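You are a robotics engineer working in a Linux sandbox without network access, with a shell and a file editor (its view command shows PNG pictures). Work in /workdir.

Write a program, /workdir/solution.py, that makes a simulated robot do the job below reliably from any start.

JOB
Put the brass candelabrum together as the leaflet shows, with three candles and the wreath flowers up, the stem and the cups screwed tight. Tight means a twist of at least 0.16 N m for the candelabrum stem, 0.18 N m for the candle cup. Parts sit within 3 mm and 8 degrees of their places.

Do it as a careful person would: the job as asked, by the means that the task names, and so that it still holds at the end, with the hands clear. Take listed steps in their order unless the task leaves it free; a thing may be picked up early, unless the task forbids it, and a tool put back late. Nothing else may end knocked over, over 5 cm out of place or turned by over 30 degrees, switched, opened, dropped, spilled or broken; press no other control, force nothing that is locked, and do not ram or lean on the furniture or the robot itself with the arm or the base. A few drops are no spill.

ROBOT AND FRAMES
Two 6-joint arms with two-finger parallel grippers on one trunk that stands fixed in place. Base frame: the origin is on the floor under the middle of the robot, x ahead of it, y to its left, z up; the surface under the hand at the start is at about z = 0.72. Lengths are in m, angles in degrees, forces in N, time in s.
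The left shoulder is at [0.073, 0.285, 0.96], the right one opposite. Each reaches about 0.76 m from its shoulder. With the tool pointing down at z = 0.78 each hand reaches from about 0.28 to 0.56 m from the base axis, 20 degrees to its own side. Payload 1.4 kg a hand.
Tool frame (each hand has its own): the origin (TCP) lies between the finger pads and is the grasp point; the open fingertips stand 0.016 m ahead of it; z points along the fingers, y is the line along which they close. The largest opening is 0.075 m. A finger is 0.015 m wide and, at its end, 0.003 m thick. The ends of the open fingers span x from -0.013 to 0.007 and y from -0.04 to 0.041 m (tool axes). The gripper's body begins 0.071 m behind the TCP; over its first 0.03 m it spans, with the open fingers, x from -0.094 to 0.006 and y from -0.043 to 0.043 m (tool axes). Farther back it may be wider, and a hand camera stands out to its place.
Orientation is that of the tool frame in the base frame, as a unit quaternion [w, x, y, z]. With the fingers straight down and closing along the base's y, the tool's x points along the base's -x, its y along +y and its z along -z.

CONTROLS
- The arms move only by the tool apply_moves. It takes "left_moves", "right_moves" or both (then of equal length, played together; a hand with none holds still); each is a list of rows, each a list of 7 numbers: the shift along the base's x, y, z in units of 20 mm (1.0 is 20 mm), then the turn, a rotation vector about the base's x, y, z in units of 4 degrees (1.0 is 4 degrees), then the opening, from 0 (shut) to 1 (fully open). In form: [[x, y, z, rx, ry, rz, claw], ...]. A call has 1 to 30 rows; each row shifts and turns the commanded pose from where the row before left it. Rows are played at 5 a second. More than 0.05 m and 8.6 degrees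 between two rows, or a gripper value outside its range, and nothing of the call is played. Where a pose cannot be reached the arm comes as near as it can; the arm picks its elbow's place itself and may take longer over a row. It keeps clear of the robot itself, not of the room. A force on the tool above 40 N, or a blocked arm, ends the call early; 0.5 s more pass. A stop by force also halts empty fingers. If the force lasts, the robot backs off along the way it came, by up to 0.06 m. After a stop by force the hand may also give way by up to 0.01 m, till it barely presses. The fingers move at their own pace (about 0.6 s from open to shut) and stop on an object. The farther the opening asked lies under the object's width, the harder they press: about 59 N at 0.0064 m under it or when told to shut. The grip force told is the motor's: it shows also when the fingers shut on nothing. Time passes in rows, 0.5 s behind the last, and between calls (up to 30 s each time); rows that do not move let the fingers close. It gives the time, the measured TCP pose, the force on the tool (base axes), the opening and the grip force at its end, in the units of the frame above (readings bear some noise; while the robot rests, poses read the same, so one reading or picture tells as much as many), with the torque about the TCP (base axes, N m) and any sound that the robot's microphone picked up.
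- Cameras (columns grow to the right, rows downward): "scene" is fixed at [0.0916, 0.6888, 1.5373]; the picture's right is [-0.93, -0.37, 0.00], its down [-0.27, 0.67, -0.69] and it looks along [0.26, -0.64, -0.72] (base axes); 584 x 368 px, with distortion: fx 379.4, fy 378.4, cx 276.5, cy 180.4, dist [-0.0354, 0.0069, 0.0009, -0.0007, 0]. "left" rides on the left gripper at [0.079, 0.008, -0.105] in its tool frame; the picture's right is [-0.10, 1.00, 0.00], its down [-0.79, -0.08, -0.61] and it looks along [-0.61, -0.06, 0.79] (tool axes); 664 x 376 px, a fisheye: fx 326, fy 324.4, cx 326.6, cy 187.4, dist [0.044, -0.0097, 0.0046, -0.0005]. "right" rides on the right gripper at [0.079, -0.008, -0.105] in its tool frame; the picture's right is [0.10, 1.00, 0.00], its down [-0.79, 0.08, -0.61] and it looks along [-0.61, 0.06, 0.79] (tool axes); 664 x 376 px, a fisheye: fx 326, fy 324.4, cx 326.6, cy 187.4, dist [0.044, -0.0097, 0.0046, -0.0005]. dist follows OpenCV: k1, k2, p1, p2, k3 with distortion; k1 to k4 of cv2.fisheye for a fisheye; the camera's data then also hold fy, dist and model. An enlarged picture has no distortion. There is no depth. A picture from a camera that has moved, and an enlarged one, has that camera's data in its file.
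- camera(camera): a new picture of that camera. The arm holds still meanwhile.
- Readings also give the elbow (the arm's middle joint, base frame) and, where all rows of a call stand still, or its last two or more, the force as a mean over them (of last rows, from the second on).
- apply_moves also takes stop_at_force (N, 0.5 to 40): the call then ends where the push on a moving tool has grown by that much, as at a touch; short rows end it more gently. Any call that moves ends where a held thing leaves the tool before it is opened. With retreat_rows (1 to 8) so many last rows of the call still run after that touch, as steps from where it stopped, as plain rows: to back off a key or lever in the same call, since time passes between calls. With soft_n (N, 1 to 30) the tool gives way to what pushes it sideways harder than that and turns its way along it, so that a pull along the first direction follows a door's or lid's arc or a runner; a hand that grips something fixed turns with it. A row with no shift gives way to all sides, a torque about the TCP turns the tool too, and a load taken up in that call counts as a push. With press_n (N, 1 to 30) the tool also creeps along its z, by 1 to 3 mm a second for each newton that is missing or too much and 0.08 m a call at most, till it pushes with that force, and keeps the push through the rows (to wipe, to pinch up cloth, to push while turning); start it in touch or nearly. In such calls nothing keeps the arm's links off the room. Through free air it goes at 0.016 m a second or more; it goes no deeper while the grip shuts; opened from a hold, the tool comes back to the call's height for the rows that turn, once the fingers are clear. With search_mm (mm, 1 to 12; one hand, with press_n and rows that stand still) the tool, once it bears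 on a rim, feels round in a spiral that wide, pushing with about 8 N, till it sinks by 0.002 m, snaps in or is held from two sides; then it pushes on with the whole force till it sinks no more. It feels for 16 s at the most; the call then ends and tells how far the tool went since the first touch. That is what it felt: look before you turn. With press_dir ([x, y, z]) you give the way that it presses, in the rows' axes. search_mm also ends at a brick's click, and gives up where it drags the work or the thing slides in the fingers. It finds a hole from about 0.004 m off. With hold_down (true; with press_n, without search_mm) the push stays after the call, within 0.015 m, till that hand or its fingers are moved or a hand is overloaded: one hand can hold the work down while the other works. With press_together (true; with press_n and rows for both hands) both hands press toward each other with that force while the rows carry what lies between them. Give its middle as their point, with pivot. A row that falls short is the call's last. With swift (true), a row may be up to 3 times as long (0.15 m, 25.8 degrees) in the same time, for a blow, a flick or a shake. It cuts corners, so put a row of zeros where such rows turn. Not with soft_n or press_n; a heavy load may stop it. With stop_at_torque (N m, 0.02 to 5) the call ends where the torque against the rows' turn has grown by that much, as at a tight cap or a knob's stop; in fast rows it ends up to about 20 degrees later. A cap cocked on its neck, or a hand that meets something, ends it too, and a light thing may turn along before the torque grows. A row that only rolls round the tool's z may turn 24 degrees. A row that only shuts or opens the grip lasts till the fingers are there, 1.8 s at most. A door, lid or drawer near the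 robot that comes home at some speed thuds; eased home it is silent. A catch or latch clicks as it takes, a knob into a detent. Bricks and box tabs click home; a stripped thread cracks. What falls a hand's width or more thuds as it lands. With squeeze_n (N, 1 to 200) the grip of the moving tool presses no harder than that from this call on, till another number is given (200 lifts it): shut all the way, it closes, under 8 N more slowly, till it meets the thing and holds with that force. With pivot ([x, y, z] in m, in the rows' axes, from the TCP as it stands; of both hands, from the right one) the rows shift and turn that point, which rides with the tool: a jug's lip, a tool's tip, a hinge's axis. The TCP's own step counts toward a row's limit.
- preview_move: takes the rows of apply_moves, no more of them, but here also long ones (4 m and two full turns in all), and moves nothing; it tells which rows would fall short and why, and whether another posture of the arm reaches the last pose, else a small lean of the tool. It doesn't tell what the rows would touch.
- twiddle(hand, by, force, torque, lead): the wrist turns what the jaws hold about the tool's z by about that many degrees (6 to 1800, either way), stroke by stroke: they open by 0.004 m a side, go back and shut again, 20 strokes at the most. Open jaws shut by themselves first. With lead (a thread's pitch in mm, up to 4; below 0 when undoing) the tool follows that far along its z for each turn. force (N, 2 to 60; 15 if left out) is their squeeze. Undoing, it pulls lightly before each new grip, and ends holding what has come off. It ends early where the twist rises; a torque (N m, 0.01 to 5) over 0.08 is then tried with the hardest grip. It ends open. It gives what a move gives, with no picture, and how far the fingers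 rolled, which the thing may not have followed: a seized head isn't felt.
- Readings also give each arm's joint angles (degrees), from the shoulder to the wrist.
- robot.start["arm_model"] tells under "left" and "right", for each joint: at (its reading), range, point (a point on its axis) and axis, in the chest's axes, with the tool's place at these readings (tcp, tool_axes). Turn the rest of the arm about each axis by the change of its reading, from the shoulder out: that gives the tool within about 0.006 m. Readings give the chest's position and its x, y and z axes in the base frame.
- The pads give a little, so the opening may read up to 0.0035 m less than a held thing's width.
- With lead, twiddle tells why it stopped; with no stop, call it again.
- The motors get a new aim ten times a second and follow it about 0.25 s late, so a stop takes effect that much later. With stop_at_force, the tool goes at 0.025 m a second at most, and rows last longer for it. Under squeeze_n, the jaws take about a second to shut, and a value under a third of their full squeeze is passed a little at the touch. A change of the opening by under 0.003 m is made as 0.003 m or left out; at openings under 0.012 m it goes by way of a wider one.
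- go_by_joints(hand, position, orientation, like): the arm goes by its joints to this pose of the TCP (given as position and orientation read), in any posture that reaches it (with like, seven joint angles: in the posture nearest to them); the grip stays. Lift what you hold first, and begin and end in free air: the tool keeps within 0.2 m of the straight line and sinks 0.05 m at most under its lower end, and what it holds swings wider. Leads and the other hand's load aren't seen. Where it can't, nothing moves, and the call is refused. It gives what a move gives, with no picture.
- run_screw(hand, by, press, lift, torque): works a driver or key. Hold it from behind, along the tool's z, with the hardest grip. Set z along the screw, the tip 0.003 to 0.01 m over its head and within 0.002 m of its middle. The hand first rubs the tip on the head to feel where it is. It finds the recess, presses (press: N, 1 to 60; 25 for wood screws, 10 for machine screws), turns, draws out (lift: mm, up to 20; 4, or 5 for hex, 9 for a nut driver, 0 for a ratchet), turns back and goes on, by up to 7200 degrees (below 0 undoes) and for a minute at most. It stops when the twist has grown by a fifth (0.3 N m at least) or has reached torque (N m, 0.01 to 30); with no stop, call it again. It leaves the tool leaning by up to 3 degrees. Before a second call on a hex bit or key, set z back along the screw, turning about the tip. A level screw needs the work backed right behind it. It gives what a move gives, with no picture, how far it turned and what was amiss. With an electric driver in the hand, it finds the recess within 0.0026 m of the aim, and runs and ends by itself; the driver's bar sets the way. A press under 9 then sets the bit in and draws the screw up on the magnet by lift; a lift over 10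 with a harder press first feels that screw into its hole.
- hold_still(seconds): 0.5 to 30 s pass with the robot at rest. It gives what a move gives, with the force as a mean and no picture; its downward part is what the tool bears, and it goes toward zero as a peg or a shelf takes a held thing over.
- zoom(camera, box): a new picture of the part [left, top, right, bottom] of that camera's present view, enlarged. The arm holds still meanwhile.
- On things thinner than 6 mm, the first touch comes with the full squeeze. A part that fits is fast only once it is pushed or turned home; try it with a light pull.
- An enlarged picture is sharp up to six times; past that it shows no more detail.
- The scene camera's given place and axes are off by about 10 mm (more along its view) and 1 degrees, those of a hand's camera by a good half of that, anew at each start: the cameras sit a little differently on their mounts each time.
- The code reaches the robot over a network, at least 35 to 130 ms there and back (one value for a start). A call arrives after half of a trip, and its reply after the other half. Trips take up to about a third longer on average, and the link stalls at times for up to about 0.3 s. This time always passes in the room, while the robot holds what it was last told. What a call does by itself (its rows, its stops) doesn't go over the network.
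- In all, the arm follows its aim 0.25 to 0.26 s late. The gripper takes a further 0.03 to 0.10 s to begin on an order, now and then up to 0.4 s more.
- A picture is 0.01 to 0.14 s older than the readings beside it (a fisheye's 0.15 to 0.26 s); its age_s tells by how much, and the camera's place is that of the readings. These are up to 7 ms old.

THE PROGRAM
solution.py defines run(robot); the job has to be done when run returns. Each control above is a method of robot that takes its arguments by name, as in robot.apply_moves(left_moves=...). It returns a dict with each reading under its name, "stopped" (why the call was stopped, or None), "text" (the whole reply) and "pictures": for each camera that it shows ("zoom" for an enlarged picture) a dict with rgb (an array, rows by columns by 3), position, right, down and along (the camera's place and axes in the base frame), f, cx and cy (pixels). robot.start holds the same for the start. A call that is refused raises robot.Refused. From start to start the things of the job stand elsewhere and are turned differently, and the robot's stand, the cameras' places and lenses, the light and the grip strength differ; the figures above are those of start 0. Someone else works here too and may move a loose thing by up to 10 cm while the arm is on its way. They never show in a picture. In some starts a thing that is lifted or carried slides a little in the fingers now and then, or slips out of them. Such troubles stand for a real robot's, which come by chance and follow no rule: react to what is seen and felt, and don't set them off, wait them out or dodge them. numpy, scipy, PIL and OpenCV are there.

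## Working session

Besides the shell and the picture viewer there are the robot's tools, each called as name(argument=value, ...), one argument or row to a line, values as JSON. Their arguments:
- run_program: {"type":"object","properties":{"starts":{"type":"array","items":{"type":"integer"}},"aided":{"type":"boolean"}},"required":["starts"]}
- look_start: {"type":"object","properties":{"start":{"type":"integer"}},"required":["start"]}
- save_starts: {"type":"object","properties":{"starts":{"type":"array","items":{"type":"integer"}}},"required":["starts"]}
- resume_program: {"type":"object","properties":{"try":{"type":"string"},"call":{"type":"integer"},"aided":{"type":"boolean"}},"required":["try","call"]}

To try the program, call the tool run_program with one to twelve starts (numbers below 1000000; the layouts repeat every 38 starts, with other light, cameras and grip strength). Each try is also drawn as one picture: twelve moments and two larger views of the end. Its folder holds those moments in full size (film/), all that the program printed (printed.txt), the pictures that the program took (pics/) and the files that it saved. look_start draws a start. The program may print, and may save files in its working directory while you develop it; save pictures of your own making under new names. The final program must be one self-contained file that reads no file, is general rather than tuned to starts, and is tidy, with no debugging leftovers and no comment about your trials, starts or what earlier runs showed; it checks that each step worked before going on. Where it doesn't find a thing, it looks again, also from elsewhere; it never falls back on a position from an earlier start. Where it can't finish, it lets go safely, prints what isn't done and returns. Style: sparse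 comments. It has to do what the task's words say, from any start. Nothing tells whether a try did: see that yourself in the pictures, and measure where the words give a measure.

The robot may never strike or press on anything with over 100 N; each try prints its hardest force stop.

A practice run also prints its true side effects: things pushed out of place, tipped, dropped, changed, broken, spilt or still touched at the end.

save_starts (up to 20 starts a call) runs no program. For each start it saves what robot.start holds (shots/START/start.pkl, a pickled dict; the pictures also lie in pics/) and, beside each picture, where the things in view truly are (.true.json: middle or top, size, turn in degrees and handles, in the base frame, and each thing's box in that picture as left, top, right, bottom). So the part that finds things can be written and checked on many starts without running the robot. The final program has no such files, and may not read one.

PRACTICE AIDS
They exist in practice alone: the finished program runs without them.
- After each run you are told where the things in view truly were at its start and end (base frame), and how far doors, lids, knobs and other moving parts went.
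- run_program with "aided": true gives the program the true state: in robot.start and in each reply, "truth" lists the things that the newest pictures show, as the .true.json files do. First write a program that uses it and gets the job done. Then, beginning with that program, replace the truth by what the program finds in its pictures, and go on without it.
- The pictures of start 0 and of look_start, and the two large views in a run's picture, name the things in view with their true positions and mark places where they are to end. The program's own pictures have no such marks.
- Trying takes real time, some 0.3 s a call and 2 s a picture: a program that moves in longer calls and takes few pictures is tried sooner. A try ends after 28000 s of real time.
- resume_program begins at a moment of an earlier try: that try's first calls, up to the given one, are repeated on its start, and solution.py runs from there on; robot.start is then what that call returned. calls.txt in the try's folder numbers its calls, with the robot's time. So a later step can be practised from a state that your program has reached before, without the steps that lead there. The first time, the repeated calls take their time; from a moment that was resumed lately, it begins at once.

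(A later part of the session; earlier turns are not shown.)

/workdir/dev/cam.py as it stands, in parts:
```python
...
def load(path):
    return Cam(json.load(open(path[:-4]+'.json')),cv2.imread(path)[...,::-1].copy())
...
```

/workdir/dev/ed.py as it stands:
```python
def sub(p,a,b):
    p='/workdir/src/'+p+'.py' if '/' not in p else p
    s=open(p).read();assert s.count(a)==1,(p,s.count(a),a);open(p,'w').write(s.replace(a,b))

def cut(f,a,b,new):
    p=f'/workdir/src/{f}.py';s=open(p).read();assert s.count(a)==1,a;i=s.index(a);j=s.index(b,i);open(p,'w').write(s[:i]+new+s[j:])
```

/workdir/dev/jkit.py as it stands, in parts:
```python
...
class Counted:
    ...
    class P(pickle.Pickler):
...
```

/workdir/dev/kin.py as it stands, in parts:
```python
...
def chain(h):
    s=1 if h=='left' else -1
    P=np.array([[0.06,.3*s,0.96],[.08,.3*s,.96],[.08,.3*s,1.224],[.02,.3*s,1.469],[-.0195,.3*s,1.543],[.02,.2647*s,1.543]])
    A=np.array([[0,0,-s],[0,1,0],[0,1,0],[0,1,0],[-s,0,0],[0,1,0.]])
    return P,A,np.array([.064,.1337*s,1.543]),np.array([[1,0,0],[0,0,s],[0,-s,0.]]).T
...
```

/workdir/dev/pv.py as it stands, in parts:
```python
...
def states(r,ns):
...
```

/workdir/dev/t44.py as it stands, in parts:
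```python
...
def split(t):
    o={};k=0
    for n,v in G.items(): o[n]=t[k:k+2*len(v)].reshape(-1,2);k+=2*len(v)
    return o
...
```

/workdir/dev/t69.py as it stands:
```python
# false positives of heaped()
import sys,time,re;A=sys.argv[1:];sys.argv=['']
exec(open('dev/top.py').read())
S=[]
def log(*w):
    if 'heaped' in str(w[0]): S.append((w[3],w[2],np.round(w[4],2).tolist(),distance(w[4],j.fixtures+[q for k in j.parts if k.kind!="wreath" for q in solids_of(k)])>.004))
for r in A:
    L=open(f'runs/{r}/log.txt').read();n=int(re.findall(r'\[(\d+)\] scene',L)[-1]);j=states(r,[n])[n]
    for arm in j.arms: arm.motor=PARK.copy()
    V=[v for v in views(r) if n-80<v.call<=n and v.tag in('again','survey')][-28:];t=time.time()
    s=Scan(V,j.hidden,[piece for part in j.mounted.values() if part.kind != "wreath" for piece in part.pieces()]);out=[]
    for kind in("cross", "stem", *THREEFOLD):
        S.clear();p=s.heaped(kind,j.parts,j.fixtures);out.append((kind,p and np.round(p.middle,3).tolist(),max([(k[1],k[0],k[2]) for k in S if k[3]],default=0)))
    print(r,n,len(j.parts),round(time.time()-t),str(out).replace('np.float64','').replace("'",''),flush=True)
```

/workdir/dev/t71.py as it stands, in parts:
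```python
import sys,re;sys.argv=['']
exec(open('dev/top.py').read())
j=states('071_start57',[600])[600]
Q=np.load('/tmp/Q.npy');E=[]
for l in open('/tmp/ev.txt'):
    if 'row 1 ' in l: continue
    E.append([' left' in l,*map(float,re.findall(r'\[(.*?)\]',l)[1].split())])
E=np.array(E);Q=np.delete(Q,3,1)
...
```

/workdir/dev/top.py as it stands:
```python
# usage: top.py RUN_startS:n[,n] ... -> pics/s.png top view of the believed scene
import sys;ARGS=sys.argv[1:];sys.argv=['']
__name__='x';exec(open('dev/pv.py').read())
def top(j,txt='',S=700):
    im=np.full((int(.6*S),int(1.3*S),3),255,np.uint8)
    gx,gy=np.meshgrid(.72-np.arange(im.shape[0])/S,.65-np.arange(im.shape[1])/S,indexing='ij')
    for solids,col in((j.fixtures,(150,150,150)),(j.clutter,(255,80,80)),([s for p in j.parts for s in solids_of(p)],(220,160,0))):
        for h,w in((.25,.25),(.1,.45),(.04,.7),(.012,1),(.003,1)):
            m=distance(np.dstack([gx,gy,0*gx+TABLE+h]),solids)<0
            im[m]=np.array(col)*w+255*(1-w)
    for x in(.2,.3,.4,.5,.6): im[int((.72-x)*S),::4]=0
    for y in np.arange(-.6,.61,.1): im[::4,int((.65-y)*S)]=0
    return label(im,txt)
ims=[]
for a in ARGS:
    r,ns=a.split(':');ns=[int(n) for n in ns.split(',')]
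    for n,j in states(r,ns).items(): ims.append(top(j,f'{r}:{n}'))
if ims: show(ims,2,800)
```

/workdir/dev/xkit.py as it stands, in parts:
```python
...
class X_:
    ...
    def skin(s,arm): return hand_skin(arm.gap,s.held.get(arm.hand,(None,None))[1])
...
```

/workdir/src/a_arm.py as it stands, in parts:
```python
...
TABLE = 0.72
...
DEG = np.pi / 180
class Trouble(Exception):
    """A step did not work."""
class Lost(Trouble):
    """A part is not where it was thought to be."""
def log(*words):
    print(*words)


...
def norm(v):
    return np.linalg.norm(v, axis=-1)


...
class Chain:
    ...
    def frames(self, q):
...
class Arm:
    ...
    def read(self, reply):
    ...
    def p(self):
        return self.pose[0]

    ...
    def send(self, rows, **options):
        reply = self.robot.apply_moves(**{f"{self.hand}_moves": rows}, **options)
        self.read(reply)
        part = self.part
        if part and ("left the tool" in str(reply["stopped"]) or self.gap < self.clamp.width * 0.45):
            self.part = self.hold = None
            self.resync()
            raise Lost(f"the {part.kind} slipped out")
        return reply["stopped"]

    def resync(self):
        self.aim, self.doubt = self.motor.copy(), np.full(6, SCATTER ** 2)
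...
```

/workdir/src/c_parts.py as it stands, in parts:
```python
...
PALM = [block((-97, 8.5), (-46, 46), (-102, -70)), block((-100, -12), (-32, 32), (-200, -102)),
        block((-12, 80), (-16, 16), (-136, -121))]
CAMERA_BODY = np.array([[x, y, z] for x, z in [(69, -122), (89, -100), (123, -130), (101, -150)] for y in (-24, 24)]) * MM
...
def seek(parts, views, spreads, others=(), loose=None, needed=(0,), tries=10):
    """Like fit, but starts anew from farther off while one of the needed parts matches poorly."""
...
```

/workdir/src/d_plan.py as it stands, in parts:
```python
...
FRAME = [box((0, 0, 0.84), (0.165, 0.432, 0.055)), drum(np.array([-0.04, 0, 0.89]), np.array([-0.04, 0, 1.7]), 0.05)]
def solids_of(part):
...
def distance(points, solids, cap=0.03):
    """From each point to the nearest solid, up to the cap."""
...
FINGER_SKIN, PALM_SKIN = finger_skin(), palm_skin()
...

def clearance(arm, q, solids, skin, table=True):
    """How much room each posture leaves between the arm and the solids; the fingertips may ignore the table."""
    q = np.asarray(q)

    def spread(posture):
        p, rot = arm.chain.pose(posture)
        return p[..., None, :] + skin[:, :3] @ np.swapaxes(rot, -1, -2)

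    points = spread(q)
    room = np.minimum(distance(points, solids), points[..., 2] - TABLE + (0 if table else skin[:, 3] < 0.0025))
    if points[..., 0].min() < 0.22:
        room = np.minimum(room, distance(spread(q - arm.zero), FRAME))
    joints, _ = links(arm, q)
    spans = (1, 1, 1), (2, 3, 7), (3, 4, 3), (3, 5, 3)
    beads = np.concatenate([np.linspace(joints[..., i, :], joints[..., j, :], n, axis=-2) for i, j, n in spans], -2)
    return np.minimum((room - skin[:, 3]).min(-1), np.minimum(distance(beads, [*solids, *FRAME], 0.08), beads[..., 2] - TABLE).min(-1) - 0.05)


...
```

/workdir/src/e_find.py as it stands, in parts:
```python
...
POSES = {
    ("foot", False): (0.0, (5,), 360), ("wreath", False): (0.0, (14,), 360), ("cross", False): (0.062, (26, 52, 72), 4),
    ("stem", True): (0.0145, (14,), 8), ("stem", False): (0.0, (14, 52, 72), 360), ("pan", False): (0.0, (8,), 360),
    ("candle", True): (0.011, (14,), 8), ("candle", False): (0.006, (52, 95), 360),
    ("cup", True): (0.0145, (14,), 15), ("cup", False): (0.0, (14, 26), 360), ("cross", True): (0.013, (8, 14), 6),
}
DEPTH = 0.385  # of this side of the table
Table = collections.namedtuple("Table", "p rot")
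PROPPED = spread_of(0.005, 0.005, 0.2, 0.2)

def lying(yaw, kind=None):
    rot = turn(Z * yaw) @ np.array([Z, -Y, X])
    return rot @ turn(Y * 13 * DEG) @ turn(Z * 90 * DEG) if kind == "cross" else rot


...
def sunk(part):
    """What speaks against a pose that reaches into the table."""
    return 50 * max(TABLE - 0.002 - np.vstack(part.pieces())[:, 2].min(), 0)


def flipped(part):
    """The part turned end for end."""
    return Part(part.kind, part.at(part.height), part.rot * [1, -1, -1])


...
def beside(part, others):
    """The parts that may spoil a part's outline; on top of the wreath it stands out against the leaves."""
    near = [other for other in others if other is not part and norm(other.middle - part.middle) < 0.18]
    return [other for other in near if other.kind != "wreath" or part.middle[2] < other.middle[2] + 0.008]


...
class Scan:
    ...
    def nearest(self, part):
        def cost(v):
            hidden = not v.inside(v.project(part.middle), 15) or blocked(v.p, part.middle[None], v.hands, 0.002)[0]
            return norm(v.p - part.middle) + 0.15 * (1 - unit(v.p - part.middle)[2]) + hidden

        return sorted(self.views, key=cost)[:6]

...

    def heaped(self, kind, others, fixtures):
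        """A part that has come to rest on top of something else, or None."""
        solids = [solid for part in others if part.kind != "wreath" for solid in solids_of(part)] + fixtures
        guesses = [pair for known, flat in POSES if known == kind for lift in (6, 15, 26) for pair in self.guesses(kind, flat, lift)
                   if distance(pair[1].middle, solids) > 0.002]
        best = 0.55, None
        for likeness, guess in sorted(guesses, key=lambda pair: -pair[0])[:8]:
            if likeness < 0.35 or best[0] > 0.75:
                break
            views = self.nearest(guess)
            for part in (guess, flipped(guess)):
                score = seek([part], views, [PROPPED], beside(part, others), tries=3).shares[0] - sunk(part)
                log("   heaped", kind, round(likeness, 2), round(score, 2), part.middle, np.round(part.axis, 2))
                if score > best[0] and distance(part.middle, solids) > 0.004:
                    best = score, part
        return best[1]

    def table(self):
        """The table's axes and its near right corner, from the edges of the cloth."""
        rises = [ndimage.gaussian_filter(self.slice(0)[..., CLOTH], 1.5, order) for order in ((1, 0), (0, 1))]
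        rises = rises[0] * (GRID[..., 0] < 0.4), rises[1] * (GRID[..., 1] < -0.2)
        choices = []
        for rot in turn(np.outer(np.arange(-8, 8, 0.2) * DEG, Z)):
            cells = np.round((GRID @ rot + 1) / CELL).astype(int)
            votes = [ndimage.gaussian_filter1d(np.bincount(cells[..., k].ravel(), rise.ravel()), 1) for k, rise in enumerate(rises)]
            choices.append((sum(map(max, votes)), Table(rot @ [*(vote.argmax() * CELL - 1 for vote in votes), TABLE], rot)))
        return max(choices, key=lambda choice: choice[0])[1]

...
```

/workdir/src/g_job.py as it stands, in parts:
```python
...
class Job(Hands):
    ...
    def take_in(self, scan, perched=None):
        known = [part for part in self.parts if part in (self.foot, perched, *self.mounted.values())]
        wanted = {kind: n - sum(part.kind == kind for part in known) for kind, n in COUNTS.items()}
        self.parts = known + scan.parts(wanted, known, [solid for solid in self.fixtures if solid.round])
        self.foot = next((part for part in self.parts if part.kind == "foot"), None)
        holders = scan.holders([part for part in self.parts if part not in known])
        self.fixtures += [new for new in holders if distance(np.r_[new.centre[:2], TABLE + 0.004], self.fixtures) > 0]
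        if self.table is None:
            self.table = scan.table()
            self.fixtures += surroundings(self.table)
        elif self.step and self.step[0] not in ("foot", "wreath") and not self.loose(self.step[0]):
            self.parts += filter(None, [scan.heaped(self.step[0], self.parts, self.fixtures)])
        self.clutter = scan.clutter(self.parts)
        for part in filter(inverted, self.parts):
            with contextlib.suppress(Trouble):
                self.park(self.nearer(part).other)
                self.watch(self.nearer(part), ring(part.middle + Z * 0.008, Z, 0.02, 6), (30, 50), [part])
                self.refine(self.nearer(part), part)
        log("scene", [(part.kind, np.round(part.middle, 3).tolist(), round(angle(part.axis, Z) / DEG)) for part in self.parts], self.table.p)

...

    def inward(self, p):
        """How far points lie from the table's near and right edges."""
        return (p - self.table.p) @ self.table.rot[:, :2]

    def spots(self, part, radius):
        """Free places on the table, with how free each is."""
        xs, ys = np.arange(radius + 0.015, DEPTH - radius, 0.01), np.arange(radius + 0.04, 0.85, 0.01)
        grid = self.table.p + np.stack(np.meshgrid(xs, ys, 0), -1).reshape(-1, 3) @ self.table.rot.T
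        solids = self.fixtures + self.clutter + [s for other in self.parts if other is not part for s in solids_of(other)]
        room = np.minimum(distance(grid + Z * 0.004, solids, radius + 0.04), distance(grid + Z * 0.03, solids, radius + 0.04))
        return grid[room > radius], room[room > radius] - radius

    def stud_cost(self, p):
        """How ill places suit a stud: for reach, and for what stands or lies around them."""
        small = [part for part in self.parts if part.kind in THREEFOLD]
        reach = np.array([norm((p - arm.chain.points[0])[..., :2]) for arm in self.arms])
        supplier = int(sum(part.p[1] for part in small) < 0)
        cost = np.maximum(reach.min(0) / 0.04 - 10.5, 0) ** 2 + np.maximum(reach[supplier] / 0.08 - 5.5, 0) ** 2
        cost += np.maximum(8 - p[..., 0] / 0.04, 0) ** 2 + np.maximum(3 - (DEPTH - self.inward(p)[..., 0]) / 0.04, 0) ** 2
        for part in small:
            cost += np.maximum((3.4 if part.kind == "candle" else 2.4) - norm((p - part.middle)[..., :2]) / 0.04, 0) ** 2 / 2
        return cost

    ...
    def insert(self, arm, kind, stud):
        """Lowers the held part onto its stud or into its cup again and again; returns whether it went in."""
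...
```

```bash
cd /workdir && cat > dev/t72.py <<'EOF'
import sys,re;sys.argv=['']
exec(open('dev/top.py').read())
j=states('071_start57',[600])[600]
Q=np.load('/tmp/Q.npy');E=[]
for l in open('/tmp/ev.txt'):
    if 'row 1 ' in l: continue
    E.append([' left' in l,*map(float,re.findall(r'\[(.*?)\]',l)[1].split())])
E=np.array(E);Q=np.delete(Q,3,1);Q=Q[Q[:,3]>115]
def seg(P,a,b):
    d=(b-a)[:,None];t=np.clip(((P-a[:,None])*d).sum(-1)/(d*d).sum(-1),0,1);return norm(P-a[:,None]-t[...,None]*d)
def feats(A):
    out=np.zeros((len(A),4))
    for side in(0,1):
        k=A[:,0]==side;arm=j.arms[1-side];q=A[k,1:]*DEG;p,rot,P,ax=arm.chain.frames(q)
        for c,sk in enumerate((CAMERA_BODY,PALM_SKIN[len(CAMERA_BODY)*3//2:,:3])):
            pts=p[:,None]+sk@np.swapaxes(rot,1,2)
            out[k,2*c]=seg(pts,P[:,0]-Z*.07,P[:,0]).min(1);out[k,2*c+1]=seg(pts,P[:,1],P[:,2]).min(1)
    return out*1e3
F=feats(E);G=feats(Q)
for e,f in sorted(zip(E.tolist(),F.tolist()),key=lambda k:k[1][1]): print(np.int32(e),np.int32(f))
print(CAMERA_BODY)
for t in(20,30,40,50,60,70,80,90):print(t,(F<t).mean(0).round(2),(G<t).mean(0).round(3))
EOF
timeout 300 python3 dev/t72.py
```

```text
[  0  38 -55 137  63 111  -4] [53 14 76 53]
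[  1  28 -59 140  51  93  -9] [35 17 68 58]
[  0  29 -38 143  47  80 -16] [32 19 69 53]
[  0  23 -49 134  68 109  14] [70 20 88 57]
[  1  21 -53 135  63 109  14] [63 21 82 60]
[  1 -24 -15 139  53  35  -2] [50 22 87 64]
[  1  35 -45 142  42 112  14] [37 22 81 66]
[  0  11 -44 135  63  94   6] [66 23 87 60]
[  1  -1 -37 142  42  83   9] [38 23 82 65]
[  1  35 -31 136  57 119  15] [60 24 87 65]
[  1  43 -30 134  63 125  19] [70 24 90 64]
[  1  26 -46 134  65 115  18] [68 24 87 61]
[  1  56 -59 139  50 117  18] [35 24 75 65]
[  1  25 -55 136  59 110  17] [55 25 78 62]
[  1 -31 -31 134  63  64  -1] [71 25 92 63]
[  1 -20 -20 142  41  49   0] [44 25 87 69]
[  0  31 -56 134  62 124  20] [60 26 83 65]
[  1 -30 -21 134  61  56 -14] [68 27 93 68]
[  0  56 -62 132  78 131  30] [60 28 82 52]
[  0 -25 -21 139  63  31 -47] [42 28 73 54]
[  1 -24 -35 133  68  61 -22] [73 28 93 61]
[  0  35 -55 133  71 118  23] [68 28 87 57]
[  0   5 -54 139  49  60  -9] [44 28 79 67]
[  1 -32 -20 136  56  58  -5] [58 29 89 67]
[  0  40 -41 139  52 111  21] [46 30 78 63]
[  0  91 -34 147  33 139   9] [45 31 79 62]
[  1  35 -44 133  72 119  25] [71 31 91 57]
[  0  17 -44 141  43  91   2] [44 31 84 68]
[  1 -19 -34 149  31  34   7] [44 31 75 58]
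[  0  47 -45 152  26 100   6] [51 32 76 57]
[  0  19 -47 135  69 107  22] [63 32 86 56]
[  0  26 -57 134  62 116   7] [62 32 83 66]
[  0 -16 -26 141  69  30 -61] [50 33 66 47]
[  1  26 -54 136  56 114   5] [51 33 81 67]
[  1  41 -53 140  71 111  35] [50 34 73 53]
[  0  47 -54 137  80 124  46] [56 34 78 55]
[  1 -21  -3 140  45  57  -7] [52 34 91 71]
[  0  17 -44 155  26  71  21] [49 36 72 56]
[  0  49 -43 134  73 126  37] [61 37 83 59]
[  0  47 -41 136  69 112  30] [60 37 84 59]
[  1  75 -43 148  31 133  18] [56 38 84 65]
[  1  54 -61 134  71 123  34] [56 39 79 60]
[  1  48 -59 144  70 121  50] [44 40 63 57]
[  1  64 -59 141  57 128  43] [62 46 76 63]
[  0  22 -50 150  37 102  27] [56 46 73 58]
[  0  26 -46 147  45  82  24] [54 47 71 59]
[  1  61 -63 150  42 132  37] [61 48 73 56]
[  0  39 -57 149  39 109  29] [57 48 73 59]
[  1  81 -44 147  39 130  32] [63 49 84 66]
[  0  50 -58 151  45 109  37] [65 50 70 57]
[  1  96 -22 136  68 144  59] [73 54 90 72]
[  0  44 -52 140  74 107  52] [80 72 65 53]
[[ 0.069 -0.024 -0.122]
 [ 0.069  0.024 -0.122]
 [ 0.089 -0.024 -0.1  ]
 [ 0.089  0.024 -0.1  ]
 [ 0.123 -0.024 -0.13 ]
 [ 0.123  0.024 -0.13 ]
 [ 0.101 -0.024 -0.15 ]
 [ 0.101  0.024 -0.15 ]]
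20 [0.   0.06 0.   0.  ] [0. 0. 0. 0.]
30 [0.   0.46 0.   0.  ] [0.    0.008 0.    0.   ]
40 [0.1  0.81 0.   0.  ] [0.001 0.028 0.    0.   ]
50 [0.27 0.94 0.   0.02] [0.006 0.068 0.    0.001]
60 [0.56 0.98 0.   0.46] [0.013 0.085 0.    0.01 ]
70 [0.87 0.98 0.1  0.96] [0.019 0.09  0.003 0.021]
80 [0.98 1.   0.46 1.  ] [0.027 0.096 0.009 0.034]
90 [1.   1.   0.87 1.  ] [0.04  0.104 0.019 0.073]
```

```bash
cd /workdir && cat > dev/t73.py <<'EOF'
import sys,re;sys.argv=['']
exec(open('dev/t72.py').read().split('def feats')[0])
def prep(A):
    R=[]
    for side in(0,1):
        k=A[:,0]==side;arm=j.arms[1-side];p,rot,P,ax=arm.chain.frames(A[k,1:]*DEG);R.append((p,rot*[1,2*side-1,1],P))
    return [np.concatenate(a) for a in zip(*R)]
e,g=prep(E),prep(Q)
def d(c,D): p,rot,P=D;return seg(p[:,None]+np.reshape(c,(-1,3))@np.swapaxes(rot,1,2),P[:,1],P[:,2]).min(1)
res=[]
for c in itertools.product(np.arange(-.1,.13,.01),np.arange(-.04,.041,.02),np.arange(-.2,0.01,.01)):
    a,b=d(c,e),d(c,g);res.append(((b<a.max()+.005).mean(),np.round(c,2).tolist(),np.round(np.percentile(a,[0,10,50,90,100])*1e3).tolist()))
for r in sorted(res)[:12]: print(r)
print([ (np.round(k.min(0)*1e3),np.round(k.max(0)*1e3)) for k in PALM])
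EOF
timeout 550 python3 dev/t73.py
```

```text
(np.float64(0.02297154899894626), [0.07, 0.02, -0.12], [53.0, 60.0, 74.0, 82.0, 84.0])
(np.float64(0.023182297154899896), [0.07, 0.02, -0.11], [46.0, 57.0, 73.0, 82.0, 84.0])
(np.float64(0.023603793466807164), [0.06, 0.02, -0.12], [53.0, 66.0, 82.0, 90.0, 92.0])
(np.float64(0.0238145416227608), [0.06, 0.02, -0.11], [46.0, 66.0, 81.0, 91.0, 92.0])
(np.float64(0.024657534246575342), [0.05, 0.02, -0.12], [56.0, 73.0, 90.0, 99.0, 102.0])
(np.float64(0.024868282402528977), [0.05, 0.02, -0.11], [49.0, 72.0, 89.0, 99.0, 102.0])
(np.float64(0.025079030558482613), [0.08, 0.02, -0.11], [44.0, 51.0, 64.0, 75.0, 77.0])
(np.float64(0.026343519494204427), [0.04, 0.0, -0.13], [79.0, 90.0, 103.0, 109.0, 112.0])
(np.float64(0.026343519494204427), [0.06, 0.02, -0.13], [58.0, 66.0, 83.0, 92.0, 95.0])
(np.float64(0.026765015806111698), [0.07, 0.02, -0.13], [55.0, 61.0, 73.0, 84.0, 88.0])
(np.float64(0.026975763962065333), [0.03, 0.0, -0.13], [84.0, 96.0, 112.0, 119.0, 121.0])
(np.float64(0.0273972602739726), [0.04, 0.02, -0.11], [54.0, 79.0, 98.0, 108.0, 112.0])
[(array([ -97.,  -46., -102.]), array([  8.,  46., -70.])), (array([-100.,  -32., -200.]), array([ -12.,   32., -102.])), (array([ -12.,  -16., -136.]), array([  80.,   16., -121.]))]
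```

```bash
cd /workdir && cat > /tmp/e.py <<'EOF'
import sys;sys.path.insert(0,'dev')
from ed import *
sub('d_plan','''    return np.minimum((room - skin[:, 3]).min(-1), np.minimum(distance(beads, [*solids, *FRAME], 0.08), beads[..., 2] - TABLE).min(-1) - 0.05)
''','''    limbs = np.minimum(distance(beads, [*solids, *FRAME], 0.08), beads[..., 2] - TABLE).min(-1) - 0.05
    return np.min([(room - skin[:, 3]).min(-1), limbs, unfolded(arm, q)], 0)
''')
sub('d_plan','''def clearance(arm, q''','''def unfolded(arm, q):
    """The room between the bracket of the hand's camera and the same arm's upper link."""
    p, rot, points, _ = arm.chain.frames(q - arm.zero)
    bracket, upper = p + rot @ [0.04, 0, -0.13] - points[..., 1, :], points[..., 2, :] - points[..., 1, :]
    share = np.clip((bracket * upper).sum(-1) / norm(upper) ** 2, 0, 1)
    return norm(bracket - share[..., None] * upper) - 0.11


def clearance(arm, q''')
sub('a_arm','''            raise Lost(f"the {part.kind} slipped out")
''','''            raise Lost(f"the {part.kind} slipped out")
        if "out of reach" in reply["text"]:
            raise Trouble(f"the {self.hand} arm fell short of its way")
''')
cut('e_find','    def heaped(','    def table(','''    def heaped(self, kind, others, fixtures, table):
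        """A part that has come to rest on top of something else, or None."""
        solids = [solid for part in others if part.kind != "wreath" for solid in solids_of(part)] + fixtures
        guesses = [pair for known, flat in POSES if known == kind for lift in (6, 15, 26) for pair in self.guesses(kind, flat, lift)
                   if distance(pair[1].middle, solids) > 0.002 and (inward(table, pair[1].middle) < (DEPTH, WIDTH)).all()]
        best = 1.17, None
        for likeness, guess in sorted(guesses, key=lambda pair: -pair[0])[:8]:
            if likeness + 0.8 < best[0]:
                break
            views = self.nearest(guess)
            for part in (guess, flipped(guess)):
                score = seek([part], views, [PROPPED], beside(part, others), tries=3).shares[0] - sunk(part)
                log("   heaped", kind, round(likeness, 2), round(score, 2), part.middle, np.round(part.axis, 2))
                if score > 0.55 and likeness + score > best[0] and distance(part.middle, solids) > 0.004:
                    best = likeness + score, part
        return best[1]

''')
sub('e_find','DEPTH = 0.385  # of this side of the table','DEPTH, WIDTH = 0.385, 0.85  # of the table\'s part that this job has')
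sub('e_find','''def lying(yaw''','''def inward(table, p):
    """How far points lie from the table's near and right edges."""
    return (p - table.p) @ table.rot[:, :2]


def lying(yaw''')
cut('g_job','    def inward(self','    def spots(','')
import re
s=open('src/g_job.py').read()
s=s.replace('self.inward(','inward(self.table, ').replace('np.arange(radius + 0.04, 0.85, 0.01)','np.arange(radius + 0.04, WIDTH, 0.01)').replace('self.parts, self.fixtures)])','self.parts, self.fixtures, self.table)])')
s=s.replace('''before, inward = inward(self.table, np.array([part.middle, moved.middle]))
            if free.min() < min(free[0], 0) - 0.002 or inward.min() < 0.04 or inward[0] > max(DEPTH - 0.06, before[0]):''','''now, then = inward(self.table, np.array([part.middle, moved.middle]))
            if free.min() < min(free[0], 0) - 0.002 or then.min() < 0.04 or then[0] > max(DEPTH - 0.06, now[0]):''')
open('src/g_job.py','w').write(s)
EOF
python3 /tmp/e.py; cat dev/ed.py; grep -n "inward" src/*.py dev/*.py | cut -c1-160; grep -n "def table" -B3 src/e_find.py; grep -n "def spots" -B4 src/g_job.py; ls runs | tail -30 | tr '\n' ' '
```

```text
def sub(p,a,b):
    p='/workdir/src/'+p+'.py' if '/' not in p else p
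    s=open(p).read();assert s.count(a)==1,(p,s.count(a),a);open(p,'w').write(s.replace(a,b))

def cut(f,a,b,new):
    p=f'/workdir/src/{f}.py';s=open(p).read();assert s.count(a)==1,a;i=s.index(a);j=s.index(b,i);open(p,'w').write(s[:i]+new+s[j:])
src/e_find.py:22:def inward(table, p):
src/e_find.py:195:                   if distance(pair[1].middle, solids) > 0.002 and (inward(table, pair[1].middle) < (DEPTH, WIDTH)).all()]
src/g_job.py:302:        cost += np.maximum(8 - p[..., 0] / 0.04, 0) ** 2 + np.maximum(3 - (DEPTH - inward(self.table, p)[..., 0]) / 0.04, 0) ** 2
src/g_job.py:363:        return places, rots, 0.5 * np.maximum(1 - free[at] / 0.03, 0) ** 2 + np.maximum(1 - inward(self.table, spots[at]).min(1) / 0.12, 0) ** 
src/g_job.py:423:            now, then = inward(self.table, np.array([part.middle, moved.middle]))
205-                    best = likeness + score, part
206-        return best[1]
207-
208:    def table(self):
284-        self.done.add((kind, stud))
285-
286-    # -- where to build
287-
288:    def spots(self, part, radius):
067_start22 067_start23 067_start24 067_start25 067_start26 067_start27 068_start29 068_start30 068_start31 068_start32 068_start33 068_start35 069_start34 069_start36 069_start37 069_start40 069_start41 069_start42 070_start43 070_start44 070_start45 070_start46 070_start47 070_start48 071_start16 071_start32 071_start35 071_start55 071_start57 071_start59 
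```

```bash
cd /workdir && sed -i 's/s.heaped(kind,j.parts,j.fixtures)/s.heaped(kind,j.parts,j.fixtures,j.table)/' dev/t69.py && grep -n "scene" runs/071_start16/log.txt | cut -c1-20 | head; (timeout 500 python3 dev/t69.py 070_start43 070_start44 071_start35 071_start57 069_start34 069_start41 > /tmp/t69.txt 2>&1 &) ; timeout 500 python3 dev/dry.py q 0 3 7 12 16 22 26 35 2>&1 | cut -c1-250; cat /tmp/t69.txt | cut -c1-420
```

```text
62:[67] scene [('foo
169:[199] scene [('f
251:[261] scene [('f
349:[326] scene [('f
439:[383] scene [('f
0 done 13 41 s {'rows': 5389, 'calls': 427} moved [ 0.43 -0.03] restage ['cup'] room ['pan', 'cup'] watch 15 [] 
3 done 13 28 s {'rows': 5371, 'calls': 403} moved [0.37 0.02] restage [] room ['pan'] watch 15 [] 
7 done 13 27 s {'rows': 5488, 'calls': 427} moved [ 0.35 -0.08] restage ['cup'] room ['pan', 'pan'] watch 15 [] 
12 done 13 47 s {'rows': 5585, 'calls': 426}  [ 0.38 -0.03] restage ['stem', 'cup'] room ['pan', 'cup'] watch 15 [] 
16 done 13 41 s {'rows': 5456, 'calls': 424} moved [0.33 0.06] restage [] room ['pan', 'cup', 'cup'] watch 15 [] 
22 done 13 36 s {'rows': 5396, 'calls': 426} moved [0.33 0.08] restage ['cup'] room ['pan', 'cup'] watch 15 [] 
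26 done 13 37 s {'rows': 5361, 'calls': 413} moved [ 0.32 -0.06] restage ['cup'] room ['cup'] watch 15 [] 
35 done 13 34 s {'rows': 5518, 'calls': 429} moved [ 0.32 -0.05] restage [] room ['pan', 'cup', 'pan'] watch 15 ["('cup', -1) the right arm finds no clear way"] 
070_start43 68 13 42 [(cross, None, 0), (stem, None, (0.4, (0.15), [0.49, -0.2, 0.75])), (pan, None, 0), (cup, None, (0.5, (0.25), [0.28, -0.45, 0.74])), (candle, None, (0.39, (0.37), [0.49, -0.25, 0.76]))]
070_start44 68 13 40 [(cross, None, 0), (stem, None, (0.43, (0.21), [0.35, -0.25, 0.74])), (pan, None, (0.41, (0.29), [0.37, -0.29, 0.75])), (cup, None, (0.48, (0.38), [0.59, 0.45, 0.75])), (candle, None, (0.41, (0.44), [0.48, -0.16, 0.77]))]
071_start35 402 13 30 [(cross, None, 0), (stem, None, (0.45, (0.12), [0.27, 0.22, 0.73])), (pan, [0.216, -0.267, 0.736], (0.65, (0.86), [0.22, -0.27, 0.74])), (cup, [0.217, -0.264, 0.736], (0.51, (0.76), [0.22, -0.26, 0.74])), (candle, None, (0.45, (0.42), [0.49, -0.23, 0.77]))]
071_start57 656 13 45 [(cross, None, 0), (stem, None, (0.49, (0.2), [0.58, -0.47, 0.76])), (pan, None, 0), (cup, None, (0.42, (0.0), [0.28, -0.1, 0.74])), (candle, None, (0.42, (0.19), [0.58, -0.47, 0.76]))]
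069_start34 67 13 47 [(cross, None, 0), (stem, None, (0.42, (0.22), [0.27, -0.06, 0.75])), (pan, [0.253, -0.36, 0.735], (0.48, (0.84), [0.25, -0.36, 0.74])), (cup, None, (0.44, (0.59), [0.34, -0.37, 0.74])), (candle, None, (0.38, (0.35), [0.48, -0.23, 0.77]))]
069_start41 68 13 39 [(cross, None, 0), (stem, None, (0.43, (0.16), [0.57, 0.02, 0.76])), (pan, None, 0), (cup, [0.561, -0.464, 0.746], (0.49, (0.7), [0.56, -0.47, 0.74])), (candle, None, 0)]
```

```bash
cd /workdir && cat dev/dryall.sh; grep -n -B12 -A6 "setback" /tmp/dry/35.txt | cut -c1-170
```

```text
export OMP_NUM_THREADS=1 OPENBLAS_NUM_THREADS=1; cd /workdir
(python3 dev/dry.py q $(seq 0 2 37) > /tmp/d0.txt & python3 dev/dry.py q $(seq 1 2 37) > /tmp/d1.txt; wait); sort -n /tmp/d0.txt /tmp/d1.txt | tr -d "'{}" | cut -c1-260
106-  stroke False 570 0.0296 [0.03 0.02 0.02] [ 0.  -0.1  0.3] [-0.  -0.   0.7]
107-  stroke False 760 0.0296 [0.03 0.02 0.02] [ 0.  -0.1  0.3] [-0.  -0.   0.7]
108-  stroke False 950 0.0296 [0.03 0.02 0.02] [ 0.  -0.1  0.3] [-0.  -0.   0.7]
109-  stroke False 1140 0.0296 [0.03 0.02 0.02] [ 0.  -0.1  0.3] [-0.  -0.   0.7]
110-  stroke True 1147 0.0296 [0.03 0.02 0.02] [ 0.  -0.1  0.3] [-0. -0.  0.]
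111-  tighten True 1.4 0.0296 [0.03 0.02 0.02] [ 0.  -0.1  0.3] [ 0.  0. -0.]
112-   time 1.7
113-== done ('cup', 1)
114-plan cup -1 [np.float64(2.59)] right (array([0.322, 0.035, 0.82 ]), array([0., 0., 1.]))
115-pick cup right [-0. -0.  0.] tilt 50.0 [-0.0176  0.      0.0225]
116-  gap 0.028
117-   time 4.0
118:!! setback ('cup', -1) the right arm finds no clear way
119-  watch left [-0.41 -0.89 -0.21] 2.36
120-  sits pan [0. 0. 0.] 0.0
121-  peck [0. 0.] [-0. -0. -6.] [ 0.  -0.1  0.3]
122-  down [-0. -0. -4.] [ 0.  -0.1  0.3]
123-screw cup -1 left 49 -141 0
124-  stroke False 190 0.0296 [ 0.   -0.01  0.  ] [0.4 0.5 0.1] [-0.   0.   0.7]
```

```bash
cd /workdir; (bash dev/dryall.sh > /tmp/dall.txt 2>&1 &); sleep 575; cat /tmp/d0.txt /tmp/d1.txt | wc -l
```

```text
38
```

```bash
sleep 100; while pgrep -f dev/dry.py >/dev/null; do sleep 5; done; sed 's/rows: [0-9]*, calls: [0-9]*//' /tmp/dall.txt | cut -c1-190
```

```text
0 done 13 35 s  moved [ 0.43 -0.03] restage [cup] room [pan, cup] watch 15 [] 
1 done 13 35 s  moved [ 0.34 -0.04] restage [stem, cup] room [pan] watch 15 [] 
2 done 13 33 s   [ 0.33 -0.06] restage [cup] room [pan, cup] watch 15 [] 
3 done 13 22 s  moved [0.37 0.02] restage [] room [pan] watch 15 [] 
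4 done 13 26 s  moved [ 0.34 -0.  ] restage [] room [pan, cup] watch 15 [] 
5 done 13 41 s  moved [ 0.38 -0.02] restage [stem, cup] room [cup] watch 15 [] 
6 done 13 26 s  moved [ 0.44 -0.01] restage [] room [pan, cup] watch 15 [] 
7 done 13 23 s  moved [ 0.35 -0.08] restage [cup] room [pan, pan] watch 15 [] 
8 done 13 22 s   [ 0.33 -0.02] restage [] room [cup] watch 15 [] 
9 done 13 34 s  moved [ 0.36 -0.02] restage [cup] room [cup] watch 15 [] 
10 done 13 21 s  moved [ 0.35 -0.05] restage [cup] room [pan] watch 15 [] 
11 done 13 21 s  moved [ 0.37 -0.  ] restage [] room [pan, pan] watch 15 [] 
12 done 13 42 s   [ 0.38 -0.03] restage [stem, cup] room [pan, cup] watch 15 [] 
13 done 13 27 s  moved [0.42 0.  ] restage [stem] room [pan, pan, cup] watch 15 [] 
14 done 13 36 s  moved [ 0.36 -0.  ] restage [] room [pan, pan, cup, cup] watch 15 [] 
15 done 13 28 s  moved [0.35 0.04] restage [stem, cup] room [pan] watch 15 [] 
16 done 13 32 s  moved [0.33 0.06] restage [] room [pan, cup, cup] watch 15 [] 
17 done 13 30 s  moved [ 0.37 -0.06] restage [] room [pan, cup, cup] watch 15 [] 
18 done 13 35 s  moved [ 0.33 -0.08] restage [cup, cup] room [] watch 15 [] 
19 done 13 27 s  moved [ 0.31 -0.09] restage [cup] room [cup] watch 15 [] 
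20 done 13 30 s  moved [ 0.34 -0.04] restage [cup] room [pan, cup] watch 15 [] 
21 done 13 47 s  moved [0.44 0.09] restage [stem] room [pan, cup, cup, cup] watch 15 [] 
22 done 13 30 s  moved [0.33 0.08] restage [cup] room [pan, cup] watch 15 [] 
23 done 13 36 s  moved [ 0.35 -0.03] restage [cup, cup] room [] watch 15 [] 
24 done 13 18 s  moved [0.31 0.06] restage [] room [pan] watch 15 [] 
25 done 13 24 s  moved [ 0.35 -0.03] restage [cup] room [] watch 15 [] 
26 done 13 29 s  moved [ 0.32 -0.06] restage [cup] room [cup] watch 15 [] 
27 done 13 25 s  moved [0.36 0.05] restage [] room [pan, pan, cup] watch 15 [] 
28 done 13 23 s  moved [ 0.46 -0.06] restage [] room [cup] watch 15 [] 
29 done 13 44 s  moved [0.36 0.01] restage [cup, cup] room [pan, cup] watch 15 [] 
30 done 13 32 s  moved [ 0.34 -0.02] restage [] room [pan, cup, cup] watch 15 [] 
31 done 13 29 s  moved [0.33 0.04] restage [cup] room [pan, cup] watch 15 [] 
32 done 13 25 s   [ 0.37 -0.05] restage [] room [cup] watch 15 [] 
33 done 13 15 s   [ 0.36 -0.02] restage [] room [] watch 15 [] 
34 done 13 32 s   [0.33 0.08] restage [cup] room [cup] watch 15 [] 
35 done 13 31 s  moved [ 0.32 -0.05] restage [] room [pan, cup, pan] watch 15 ["(cup, -1) the right arm finds no clear way"] 
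36 done 13 30 s  moved [0.35 0.09] restage [cup] room [cup] watch 15 [] 
37 done 13 32 s  moved [0.41 0.03] restage [cup] room [pan, pan, cup] watch 15 [] 
```

```bash
cd /workdir && rm -rf dev/src_072 && cp -r src dev/src_072 && python3 dev/final.py && wc -l solution.py && grep -n "log(\|keep(\|open(" solution.py; df -h /workdir | tail -1
```

```text
unused local guesses {'score'}
unused globals set()
unused attrs set()
2359 lines; long: []
2359 solution.py
/dev/vda        252G   15G   68G  18% /
```

run_program(
  starts=[1000,1001,1002,1003,1004,1005],
)

```text
start 1000: the program ran to its end; ended at 1609 s after 706 calls; force stops 0; side effects: none; picture: runs/072_start1000/film.png
truly, at the start (base frame, m): candelabrum foot middle [0.384, -0.026, 0.738], turned -93.0 degrees; box wreath middle [0.367, 0.132, 0.73], turned -1.0 degrees; cross arm middle [0.349, 0.276, 0.771], turned -18.0 degrees; drip pan middle [0.287, -0.162, 0.728], turned 44.0 degrees; table candle middle [0.406, -0.278, 0.783], turned -92.0 degrees; drip pan middle [0.277, -0.389, 0.726], turned -142.0 degrees; table candle middle [0.404, -0.353, 0.783], turned -92.0 degrees; drip pan middle [0.246, -0.064, 0.726], turned 141.0 degrees; table candle middle [0.402, -0.427, 0.783], turned -92.0 degrees; candelabrum stem middle [0.56, 0.063, 0.734], turned 0.0 degrees; candle cup middle [0.53, -0.041, 0.734], turned 93.0 degrees; candle cup middle [0.463, -0.16, 0.734], turned 108.0 degrees; candle cup middle [0.251, -0.272, 0.734], turned -54.0 degrees; grooved post middle [0.32, 0.52, 0.784], turned 0.0 degrees; side pane middle [0.422, 0.538, 0.775], turned -90.0 degrees; drip pan board middle [0.33, -0.277, 0.731], turned -90.0 degrees
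truly, at the end (base frame, m): candelabrum foot middle [0.384, -0.025, 0.738], turned -93.0 degrees; box wreath middle [0.385, -0.024, 0.736], turned 7.0 degrees; cross arm middle [0.384, -0.025, 0.806], turned -61.0 degrees; drip pan middle [0.384, -0.026, 0.843], turned 27.0 degrees; table candle middle [0.341, 0.051, 0.887], turned -42.0 degrees; drip pan middle [0.427, -0.101, 0.819], turned -150.0 degrees; table candle middle [0.427, -0.102, 0.888], turned -52.0 degrees; drip pan middle [0.342, 0.052, 0.819], turned -102.0 degrees; table candle middle [0.383, -0.026, 0.911], turned -33.0 degrees; candelabrum stem middle [0.384, -0.025, 0.796], turned 150.0 degrees; candle cup middle [0.384, -0.025, 0.858], turned -67.0 degrees; candle cup middle [0.341, 0.052, 0.834], turned -139.0 degrees; candle cup middle [0.427, -0.102, 0.834], turned -84.0 degrees; grooved post middle [0.32, 0.52, 0.784], turned 0.0 degrees; grooved post middle [0.32, 0.58, 0.784], turned 90.0 degrees; drip pan board middle [0.33, -0.277, 0.731], turned -90.0 degrees
The candelabrum is put together.

start 1001: the program ran to its end; ended at 1510 s after 676 calls; force stops 0; side effects: none; picture: runs/072_start1001/film.png
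truly, at the start (base frame, m): candelabrum foot middle [0.477, 0.238, 0.738], turned 0.0 degrees; box wreath middle [0.659, 0.165, 0.73], turned -161.0 degrees; cross arm middle [0.56, 0.487, 0.771], turned 10.0 degrees; drip pan middle [0.372, 0.092, 0.726], turned -41.0 degrees; table candle middle [0.604, -0.051, 0.783], turned -79.0 degrees; drip pan middle [0.36, -0.078, 0.726], turned 34.0 degrees; table candle middle [0.618, -0.124, 0.783], turned -79.0 degrees; drip pan middle [0.383, -0.233, 0.726], turned 127.0 degrees; table candle middle [0.632, -0.198, 0.783], turned -79.0 degrees; candelabrum stem middle [0.469, 0.399, 0.734], turned -1.0 degrees; candle cup middle [0.527, 0.066, 0.734], turned 98.0 degrees; candle cup middle [0.485, -0.348, 0.734], turned 139.0 degrees; candle cup middle [0.571, -0.324, 0.734], turned -39.0 degrees; fork middle [0.296, -0.551, 0.766], turned 0.0 degrees; soup plate middle [0.338, -0.748, 0.784], turned -109.0 degrees; glass charger plate middle [0.34, -0.75, 0.77], turned -50.0 degrees
truly, at the end (base frame, m): candelabrum foot middle [0.421, 0.003, 0.738], turned -20.0 degrees; box wreath middle [0.422, 0.003, 0.736], turned 123.0 degrees; cross arm middle [0.421, 0.003, 0.806], turned -76.0 degrees; drip pan middle [0.4, 0.088, 0.819], turned -55.0 degrees; table candle middle [0.421, 0.003, 0.912], turned -67.0 degrees; drip pan middle [0.421, 0.002, 0.843], turned 84.0 degrees; table candle middle [0.4, 0.089, 0.888], turned -50.0 degrees; drip pan middle [0.442, -0.082, 0.819], turned 144.0 degrees; table candle middle [0.442, -0.083, 0.888], turned -70.0 degrees; candelabrum stem middle [0.421, 0.003, 0.796], turned 114.0 degrees; candle cup middle [0.421, 0.003, 0.858], turned 134.0 degrees; candle cup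 middle [0.4, 0.089, 0.834], turned 179.0 degrees; candle cup middle [0.442, -0.082, 0.834], turned -61.0 degrees; fork middle [0.296, -0.551, 0.766], turned 0.0 degrees; grooved post middle [0.47, 0.62, 0.784], turned 0.0 degrees; drip pan board middle [0.46, -0.195, 0.731], turned -90.0 degrees
The candelabrum is put together.

start 1002: the program ran to its end; ended at 1877 s after 803 calls; force stops 0; side effects: none; picture: runs/072_start1002/film.png
truly, at the start (base frame, m): candelabrum foot middle [0.444, 0.098, 0.738], turned 91.0 degrees; box wreath middle [0.327, 0.275, 0.73], turned 128.0 degrees; cross arm middle [0.364, 0.495, 0.771], turned 4.0 degrees; drip pan middle [0.359, -0.231, 0.726], turned 147.0 degrees; table candle middle [0.472, -0.103, 0.783], turned -78.0 degrees; drip pan middle [0.267, 0.065, 0.726], turned 37.0 degrees; table candle middle [0.487, -0.177, 0.783], turned -78.0 degrees; drip pan middle [0.389, -0.113, 0.726], turned -149.0 degrees; table candle middle [0.502, -0.25, 0.783], turned -78.0 degrees; candelabrum stem middle [0.532, 0.273, 0.734], turned -91.0 degrees; candle cup middle [0.219, -0.055, 0.734], turned 153.0 degrees; candle cup middle [0.34, 0.105, 0.734], turned 179.0 degrees; candle cup middle [0.228, -0.231, 0.734], turned 71.0 degrees; fork middle [0.146, -0.551, 0.766], turned 0.0 degrees; soup plate middle [0.188, -0.747, 0.784], turned -109.0 degrees; glass charger plate middle [0.19, -0.75, 0.77], turned -50.0 degrees
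truly, at the end (base frame, m): candelabrum foot middle [0.299, 0.04, 0.738], turned 91.0 degrees; box wreath middle [0.3, 0.04, 0.736], turned 126.0 degrees; cross arm middle [0.299, 0.041, 0.806], turned -91.0 degrees; drip pan middle [0.298, -0.047, 0.819], turned -175.0 degrees; table candle middle [0.299, -0.047, 0.887], turned -52.0 degrees; drip pan middle [0.301, 0.128, 0.819], turned 77.0 degrees; table candle middle [0.3, 0.129, 0.888], turned -39.0 degrees; drip pan middle [0.299, 0.04, 0.843], turned -32.0 degrees; table candle middle [0.3, 0.04, 0.911], turned -18.0 degrees; candelabrum stem middle [0.299, 0.04, 0.796], turned 60.0 degrees; candle cup middle [0.299, 0.04, 0.858], turned 62.0 degrees; candle cup middle [0.298, -0.047, 0.834], turned 47.0 degrees; candle cup middle [0.3, 0.129, 0.834], turned -27.0 degrees; fork middle [0.146, -0.551, 0.766], turned 0.0 degrees; branch stand middle [0.362, 0.495, 0.759], turned -86.0 degrees; grooved post middle [0.32, 0.62, 0.784], turned 0.0 degrees
The candelabrum is put together.

start 1003: the program ran to its end; ended at 1708 s after 761 calls; force stops 0; side effects: none; picture: runs/072_start1003/film.png
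truly, at the start (base frame, m): candelabrum foot middle [0.503, 0.011, 0.738], turned 123.0 degrees; box wreath middle [0.399, 0.183, 0.73], turned -175.0 degrees; cross arm middle [0.488, 0.375, 0.771], turned -14.0 degrees; drip pan middle [0.463, -0.299, 0.726], turned -33.0 degrees; table candle middle [0.549, -0.249, 0.783], turned -86.0 degrees; drip pan middle [0.32, -0.058, 0.726], turned -15.0 degrees; table candle middle [0.554, -0.324, 0.783], turned -86.0 degrees; drip pan middle [0.395, -0.471, 0.726], turned 25.0 degrees; table candle middle [0.559, -0.399, 0.783], turned -86.0 degrees; candelabrum stem middle [0.527, 0.188, 0.734], turned -44.0 degrees; candle cup middle [0.321, -0.362, 0.734], turned 112.0 degrees; candle cup middle [0.425, -0.143, 0.734], turned 49.0 degrees; candle cup middle [0.315, -0.141, 0.734], turned 155.0 degrees; drip pan board middle [0.41, -0.304, 0.731], turned -88.0 degrees; candle block middle [0.554, -0.324, 0.733], turned -86.0 degrees; branch stand middle [0.488, 0.375, 0.759], turned -104.0 degrees
truly, at the end (base frame, m): candelabrum foot middle [0.362, 0.038, 0.738], turned 142.0 degrees; box wreath middle [0.362, 0.038, 0.736], turned -167.0 degrees; cross arm middle [0.362, 0.038, 0.806], turned -61.0 degrees; drip pan middle [0.362, 0.038, 0.843], turned 14.0 degrees; table candle middle [0.318, 0.115, 0.888], turned -26.0 degrees; drip pan middle [0.318, 0.115, 0.819], turned 24.0 degrees; table candle middle [0.405, -0.039, 0.888], turned -46.0 degrees; drip pan middle [0.405, -0.039, 0.819], turned 57.0 degrees; table candle middle [0.362, 0.037, 0.912], turned -24.0 degrees; candelabrum stem middle [0.362, 0.038, 0.796], turned -34.0 degrees; candle cup middle [0.362, 0.038, 0.858], turned -139.0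 degrees; candle cup middle [0.318, 0.115, 0.834], turned 142.0 degrees; candle cup middle [0.405, -0.038, 0.834], turned -16.0 degrees; grooved post middle [0.42, 0.52, 0.784], turned 0.0 degrees; drip pan board middle [0.411, -0.306, 0.731], turned -88.0 degrees; grooved post middle [0.42, 0.58, 0.784], turned 90.0 degrees
The candelabrum is put together.

start 1004: the program ran to its end; ended at 1622 s after 686 calls; force stops 0; side effects: none; picture: runs/072_start1004/film.png
truly, at the start (base frame, m): candelabrum foot middle [0.355, 0.082, 0.738], turned -98.0 degrees; box wreath middle [0.53, 0.221, 0.73], turned 88.0 degrees; cross arm middle [0.405, 0.518, 0.771], turned 18.0 degrees; drip pan middle [0.541, -0.322, 0.726], turned -135.0 degrees; table candle middle [0.482, -0.046, 0.783], turned -96.0 degrees; drip pan middle [0.388, -0.093, 0.735], turned -109.0 degrees; table candle middle [0.475, -0.121, 0.783], turned -96.0 degrees; drip pan middle [0.29, -0.279, 0.726], turned 145.0 degrees; table candle middle [0.467, -0.196, 0.783], turned -96.0 degrees; candelabrum stem middle [0.539, 0.37, 0.734], turned 141.0 degrees; candle cup middle [0.474, 0.053, 0.734], turned -47.0 degrees; candle cup middle [0.274, -0.042, 0.734], turned 116.0 degrees; candle cup middle [0.552, 0.061, 0.734], turned 117.0 degrees; fork middle [0.196, -0.501, 0.766], turned 0.0 degrees; soup plate middle [0.238, -0.698, 0.784], turned -109.0 degrees; glass charger plate middle [0.24, -0.7, 0.77], turned -50.0 degrees
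truly, at the end (base frame, m): candelabrum foot middle [0.333, 0.06, 0.738], turned -89.0 degrees; box wreath middle [0.333, 0.061, 0.736], turned 46.0 degrees; cross arm middle [0.333, 0.06, 0.806], turned -90.0 degrees; drip pan middle [0.334, 0.148, 0.819], turned -65.0 degrees; table candle middle [0.333, 0.148, 0.888], turned -85.0 degrees; drip pan middle [0.333, -0.027, 0.819], turned -1.0 degrees; table candle middle [0.333, 0.06, 0.912], turned -65.0 degrees; drip pan middle [0.333, 0.059, 0.843], turned 115.0 degrees; table candle middle [0.333, -0.028, 0.888], turned -53.0 degrees; candelabrum stem middle [0.333, 0.06, 0.796], turned 46.0 degrees; candle cup middle [0.333, -0.028, 0.834], turned 37.0 degrees; candle cup middle [0.333, 0.06, 0.858], turned 74.0 degrees; candle cup middle [0.333, 0.148, 0.834], turned 80.0 degrees; fork middle [0.196, -0.501, 0.766], turned 0.0 degrees; branch stand middle [0.403, 0.517, 0.759], turned -72.0 degrees; grooved post middle [0.37, 0.67, 0.784], turned 0.0 degrees
The candelabrum is put together.

start 1005: the program ran to its end; ended at 1812 s after 812 calls; force stops 0; side effects: none; picture: runs/072_start1005/film.png
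truly, at the start (base frame, m): candelabrum foot middle [0.52, 0.001, 0.738], turned -82.0 degrees; box wreath middle [0.35, 0.222, 0.73], turned -42.0 degrees; cross arm middle [0.394, 0.37, 0.771], turned -5.0 degrees; drip pan middle [0.54, -0.148, 0.726], turned 138.0 degrees; table candle middle [0.529, -0.259, 0.783], turned -75.0 degrees; drip pan middle [0.302, 0.017, 0.726], turned -34.0 degrees; table candle middle [0.548, -0.331, 0.783], turned -75.0 degrees; drip pan middle [0.293, -0.403, 0.726], turned -126.0 degrees; table candle middle [0.568, -0.404, 0.783], turned -75.0 degrees; candelabrum stem middle [0.373, 0.047, 0.734], turned -128.0 degrees; candle cup middle [0.422, -0.342, 0.734], turned -107.0 degrees; candle cup middle [0.431, -0.167, 0.734], turned 42.0 degrees; candle cup middle [0.298, -0.134, 0.734], turned 84.0 degrees; fork middle [0.195, -0.651, 0.766], turned 0.0 degrees; soup plate middle [0.238, -0.848, 0.784], turned -109.0 degrees; glass charger plate middle [0.24, -0.85, 0.77], turned -50.0 degrees
truly, at the end (base frame, m): candelabrum foot middle [0.374, -0.058, 0.738], turned -81.0 degrees; box wreath middle [0.375, -0.057, 0.736], turned -13.0 degrees; cross arm middle [0.374, -0.057, 0.806], turned -49.0 degrees; drip pan middle [0.375, -0.057, 0.843], turned 150.0 degrees; table candle middle [0.317, 0.008, 0.888], turned -26.0 degrees; drip pan middle [0.317, 0.009, 0.819], turned -37.0 degrees; table candle middle [0.432, -0.124, 0.888], turned -45.0 degrees; drip pan middle [0.432, -0.124, 0.819], turned -65.0 degrees; table candle middle [0.374, -0.058, 0.911], turned -27.0 degrees; candelabrum stem middle [0.374, -0.058, 0.796], turned -44.0 degrees; candle cup middle [0.317, 0.009, 0.834], turned -89.0 degrees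; candle cup middle [0.432, -0.124, 0.834], turned -58.0 degrees; candle cup middle [0.374, -0.058, 0.858], turned 96.0 degrees; grooved post middle [0.37, 0.52, 0.784], turned 0.0 degrees; branch stand middle [0.393, 0.369, 0.759], turned -95.0 degrees; drip pan board middle [0.357, -0.293, 0.731], turned -90.0 degrees
The candelabrum is put together.
```

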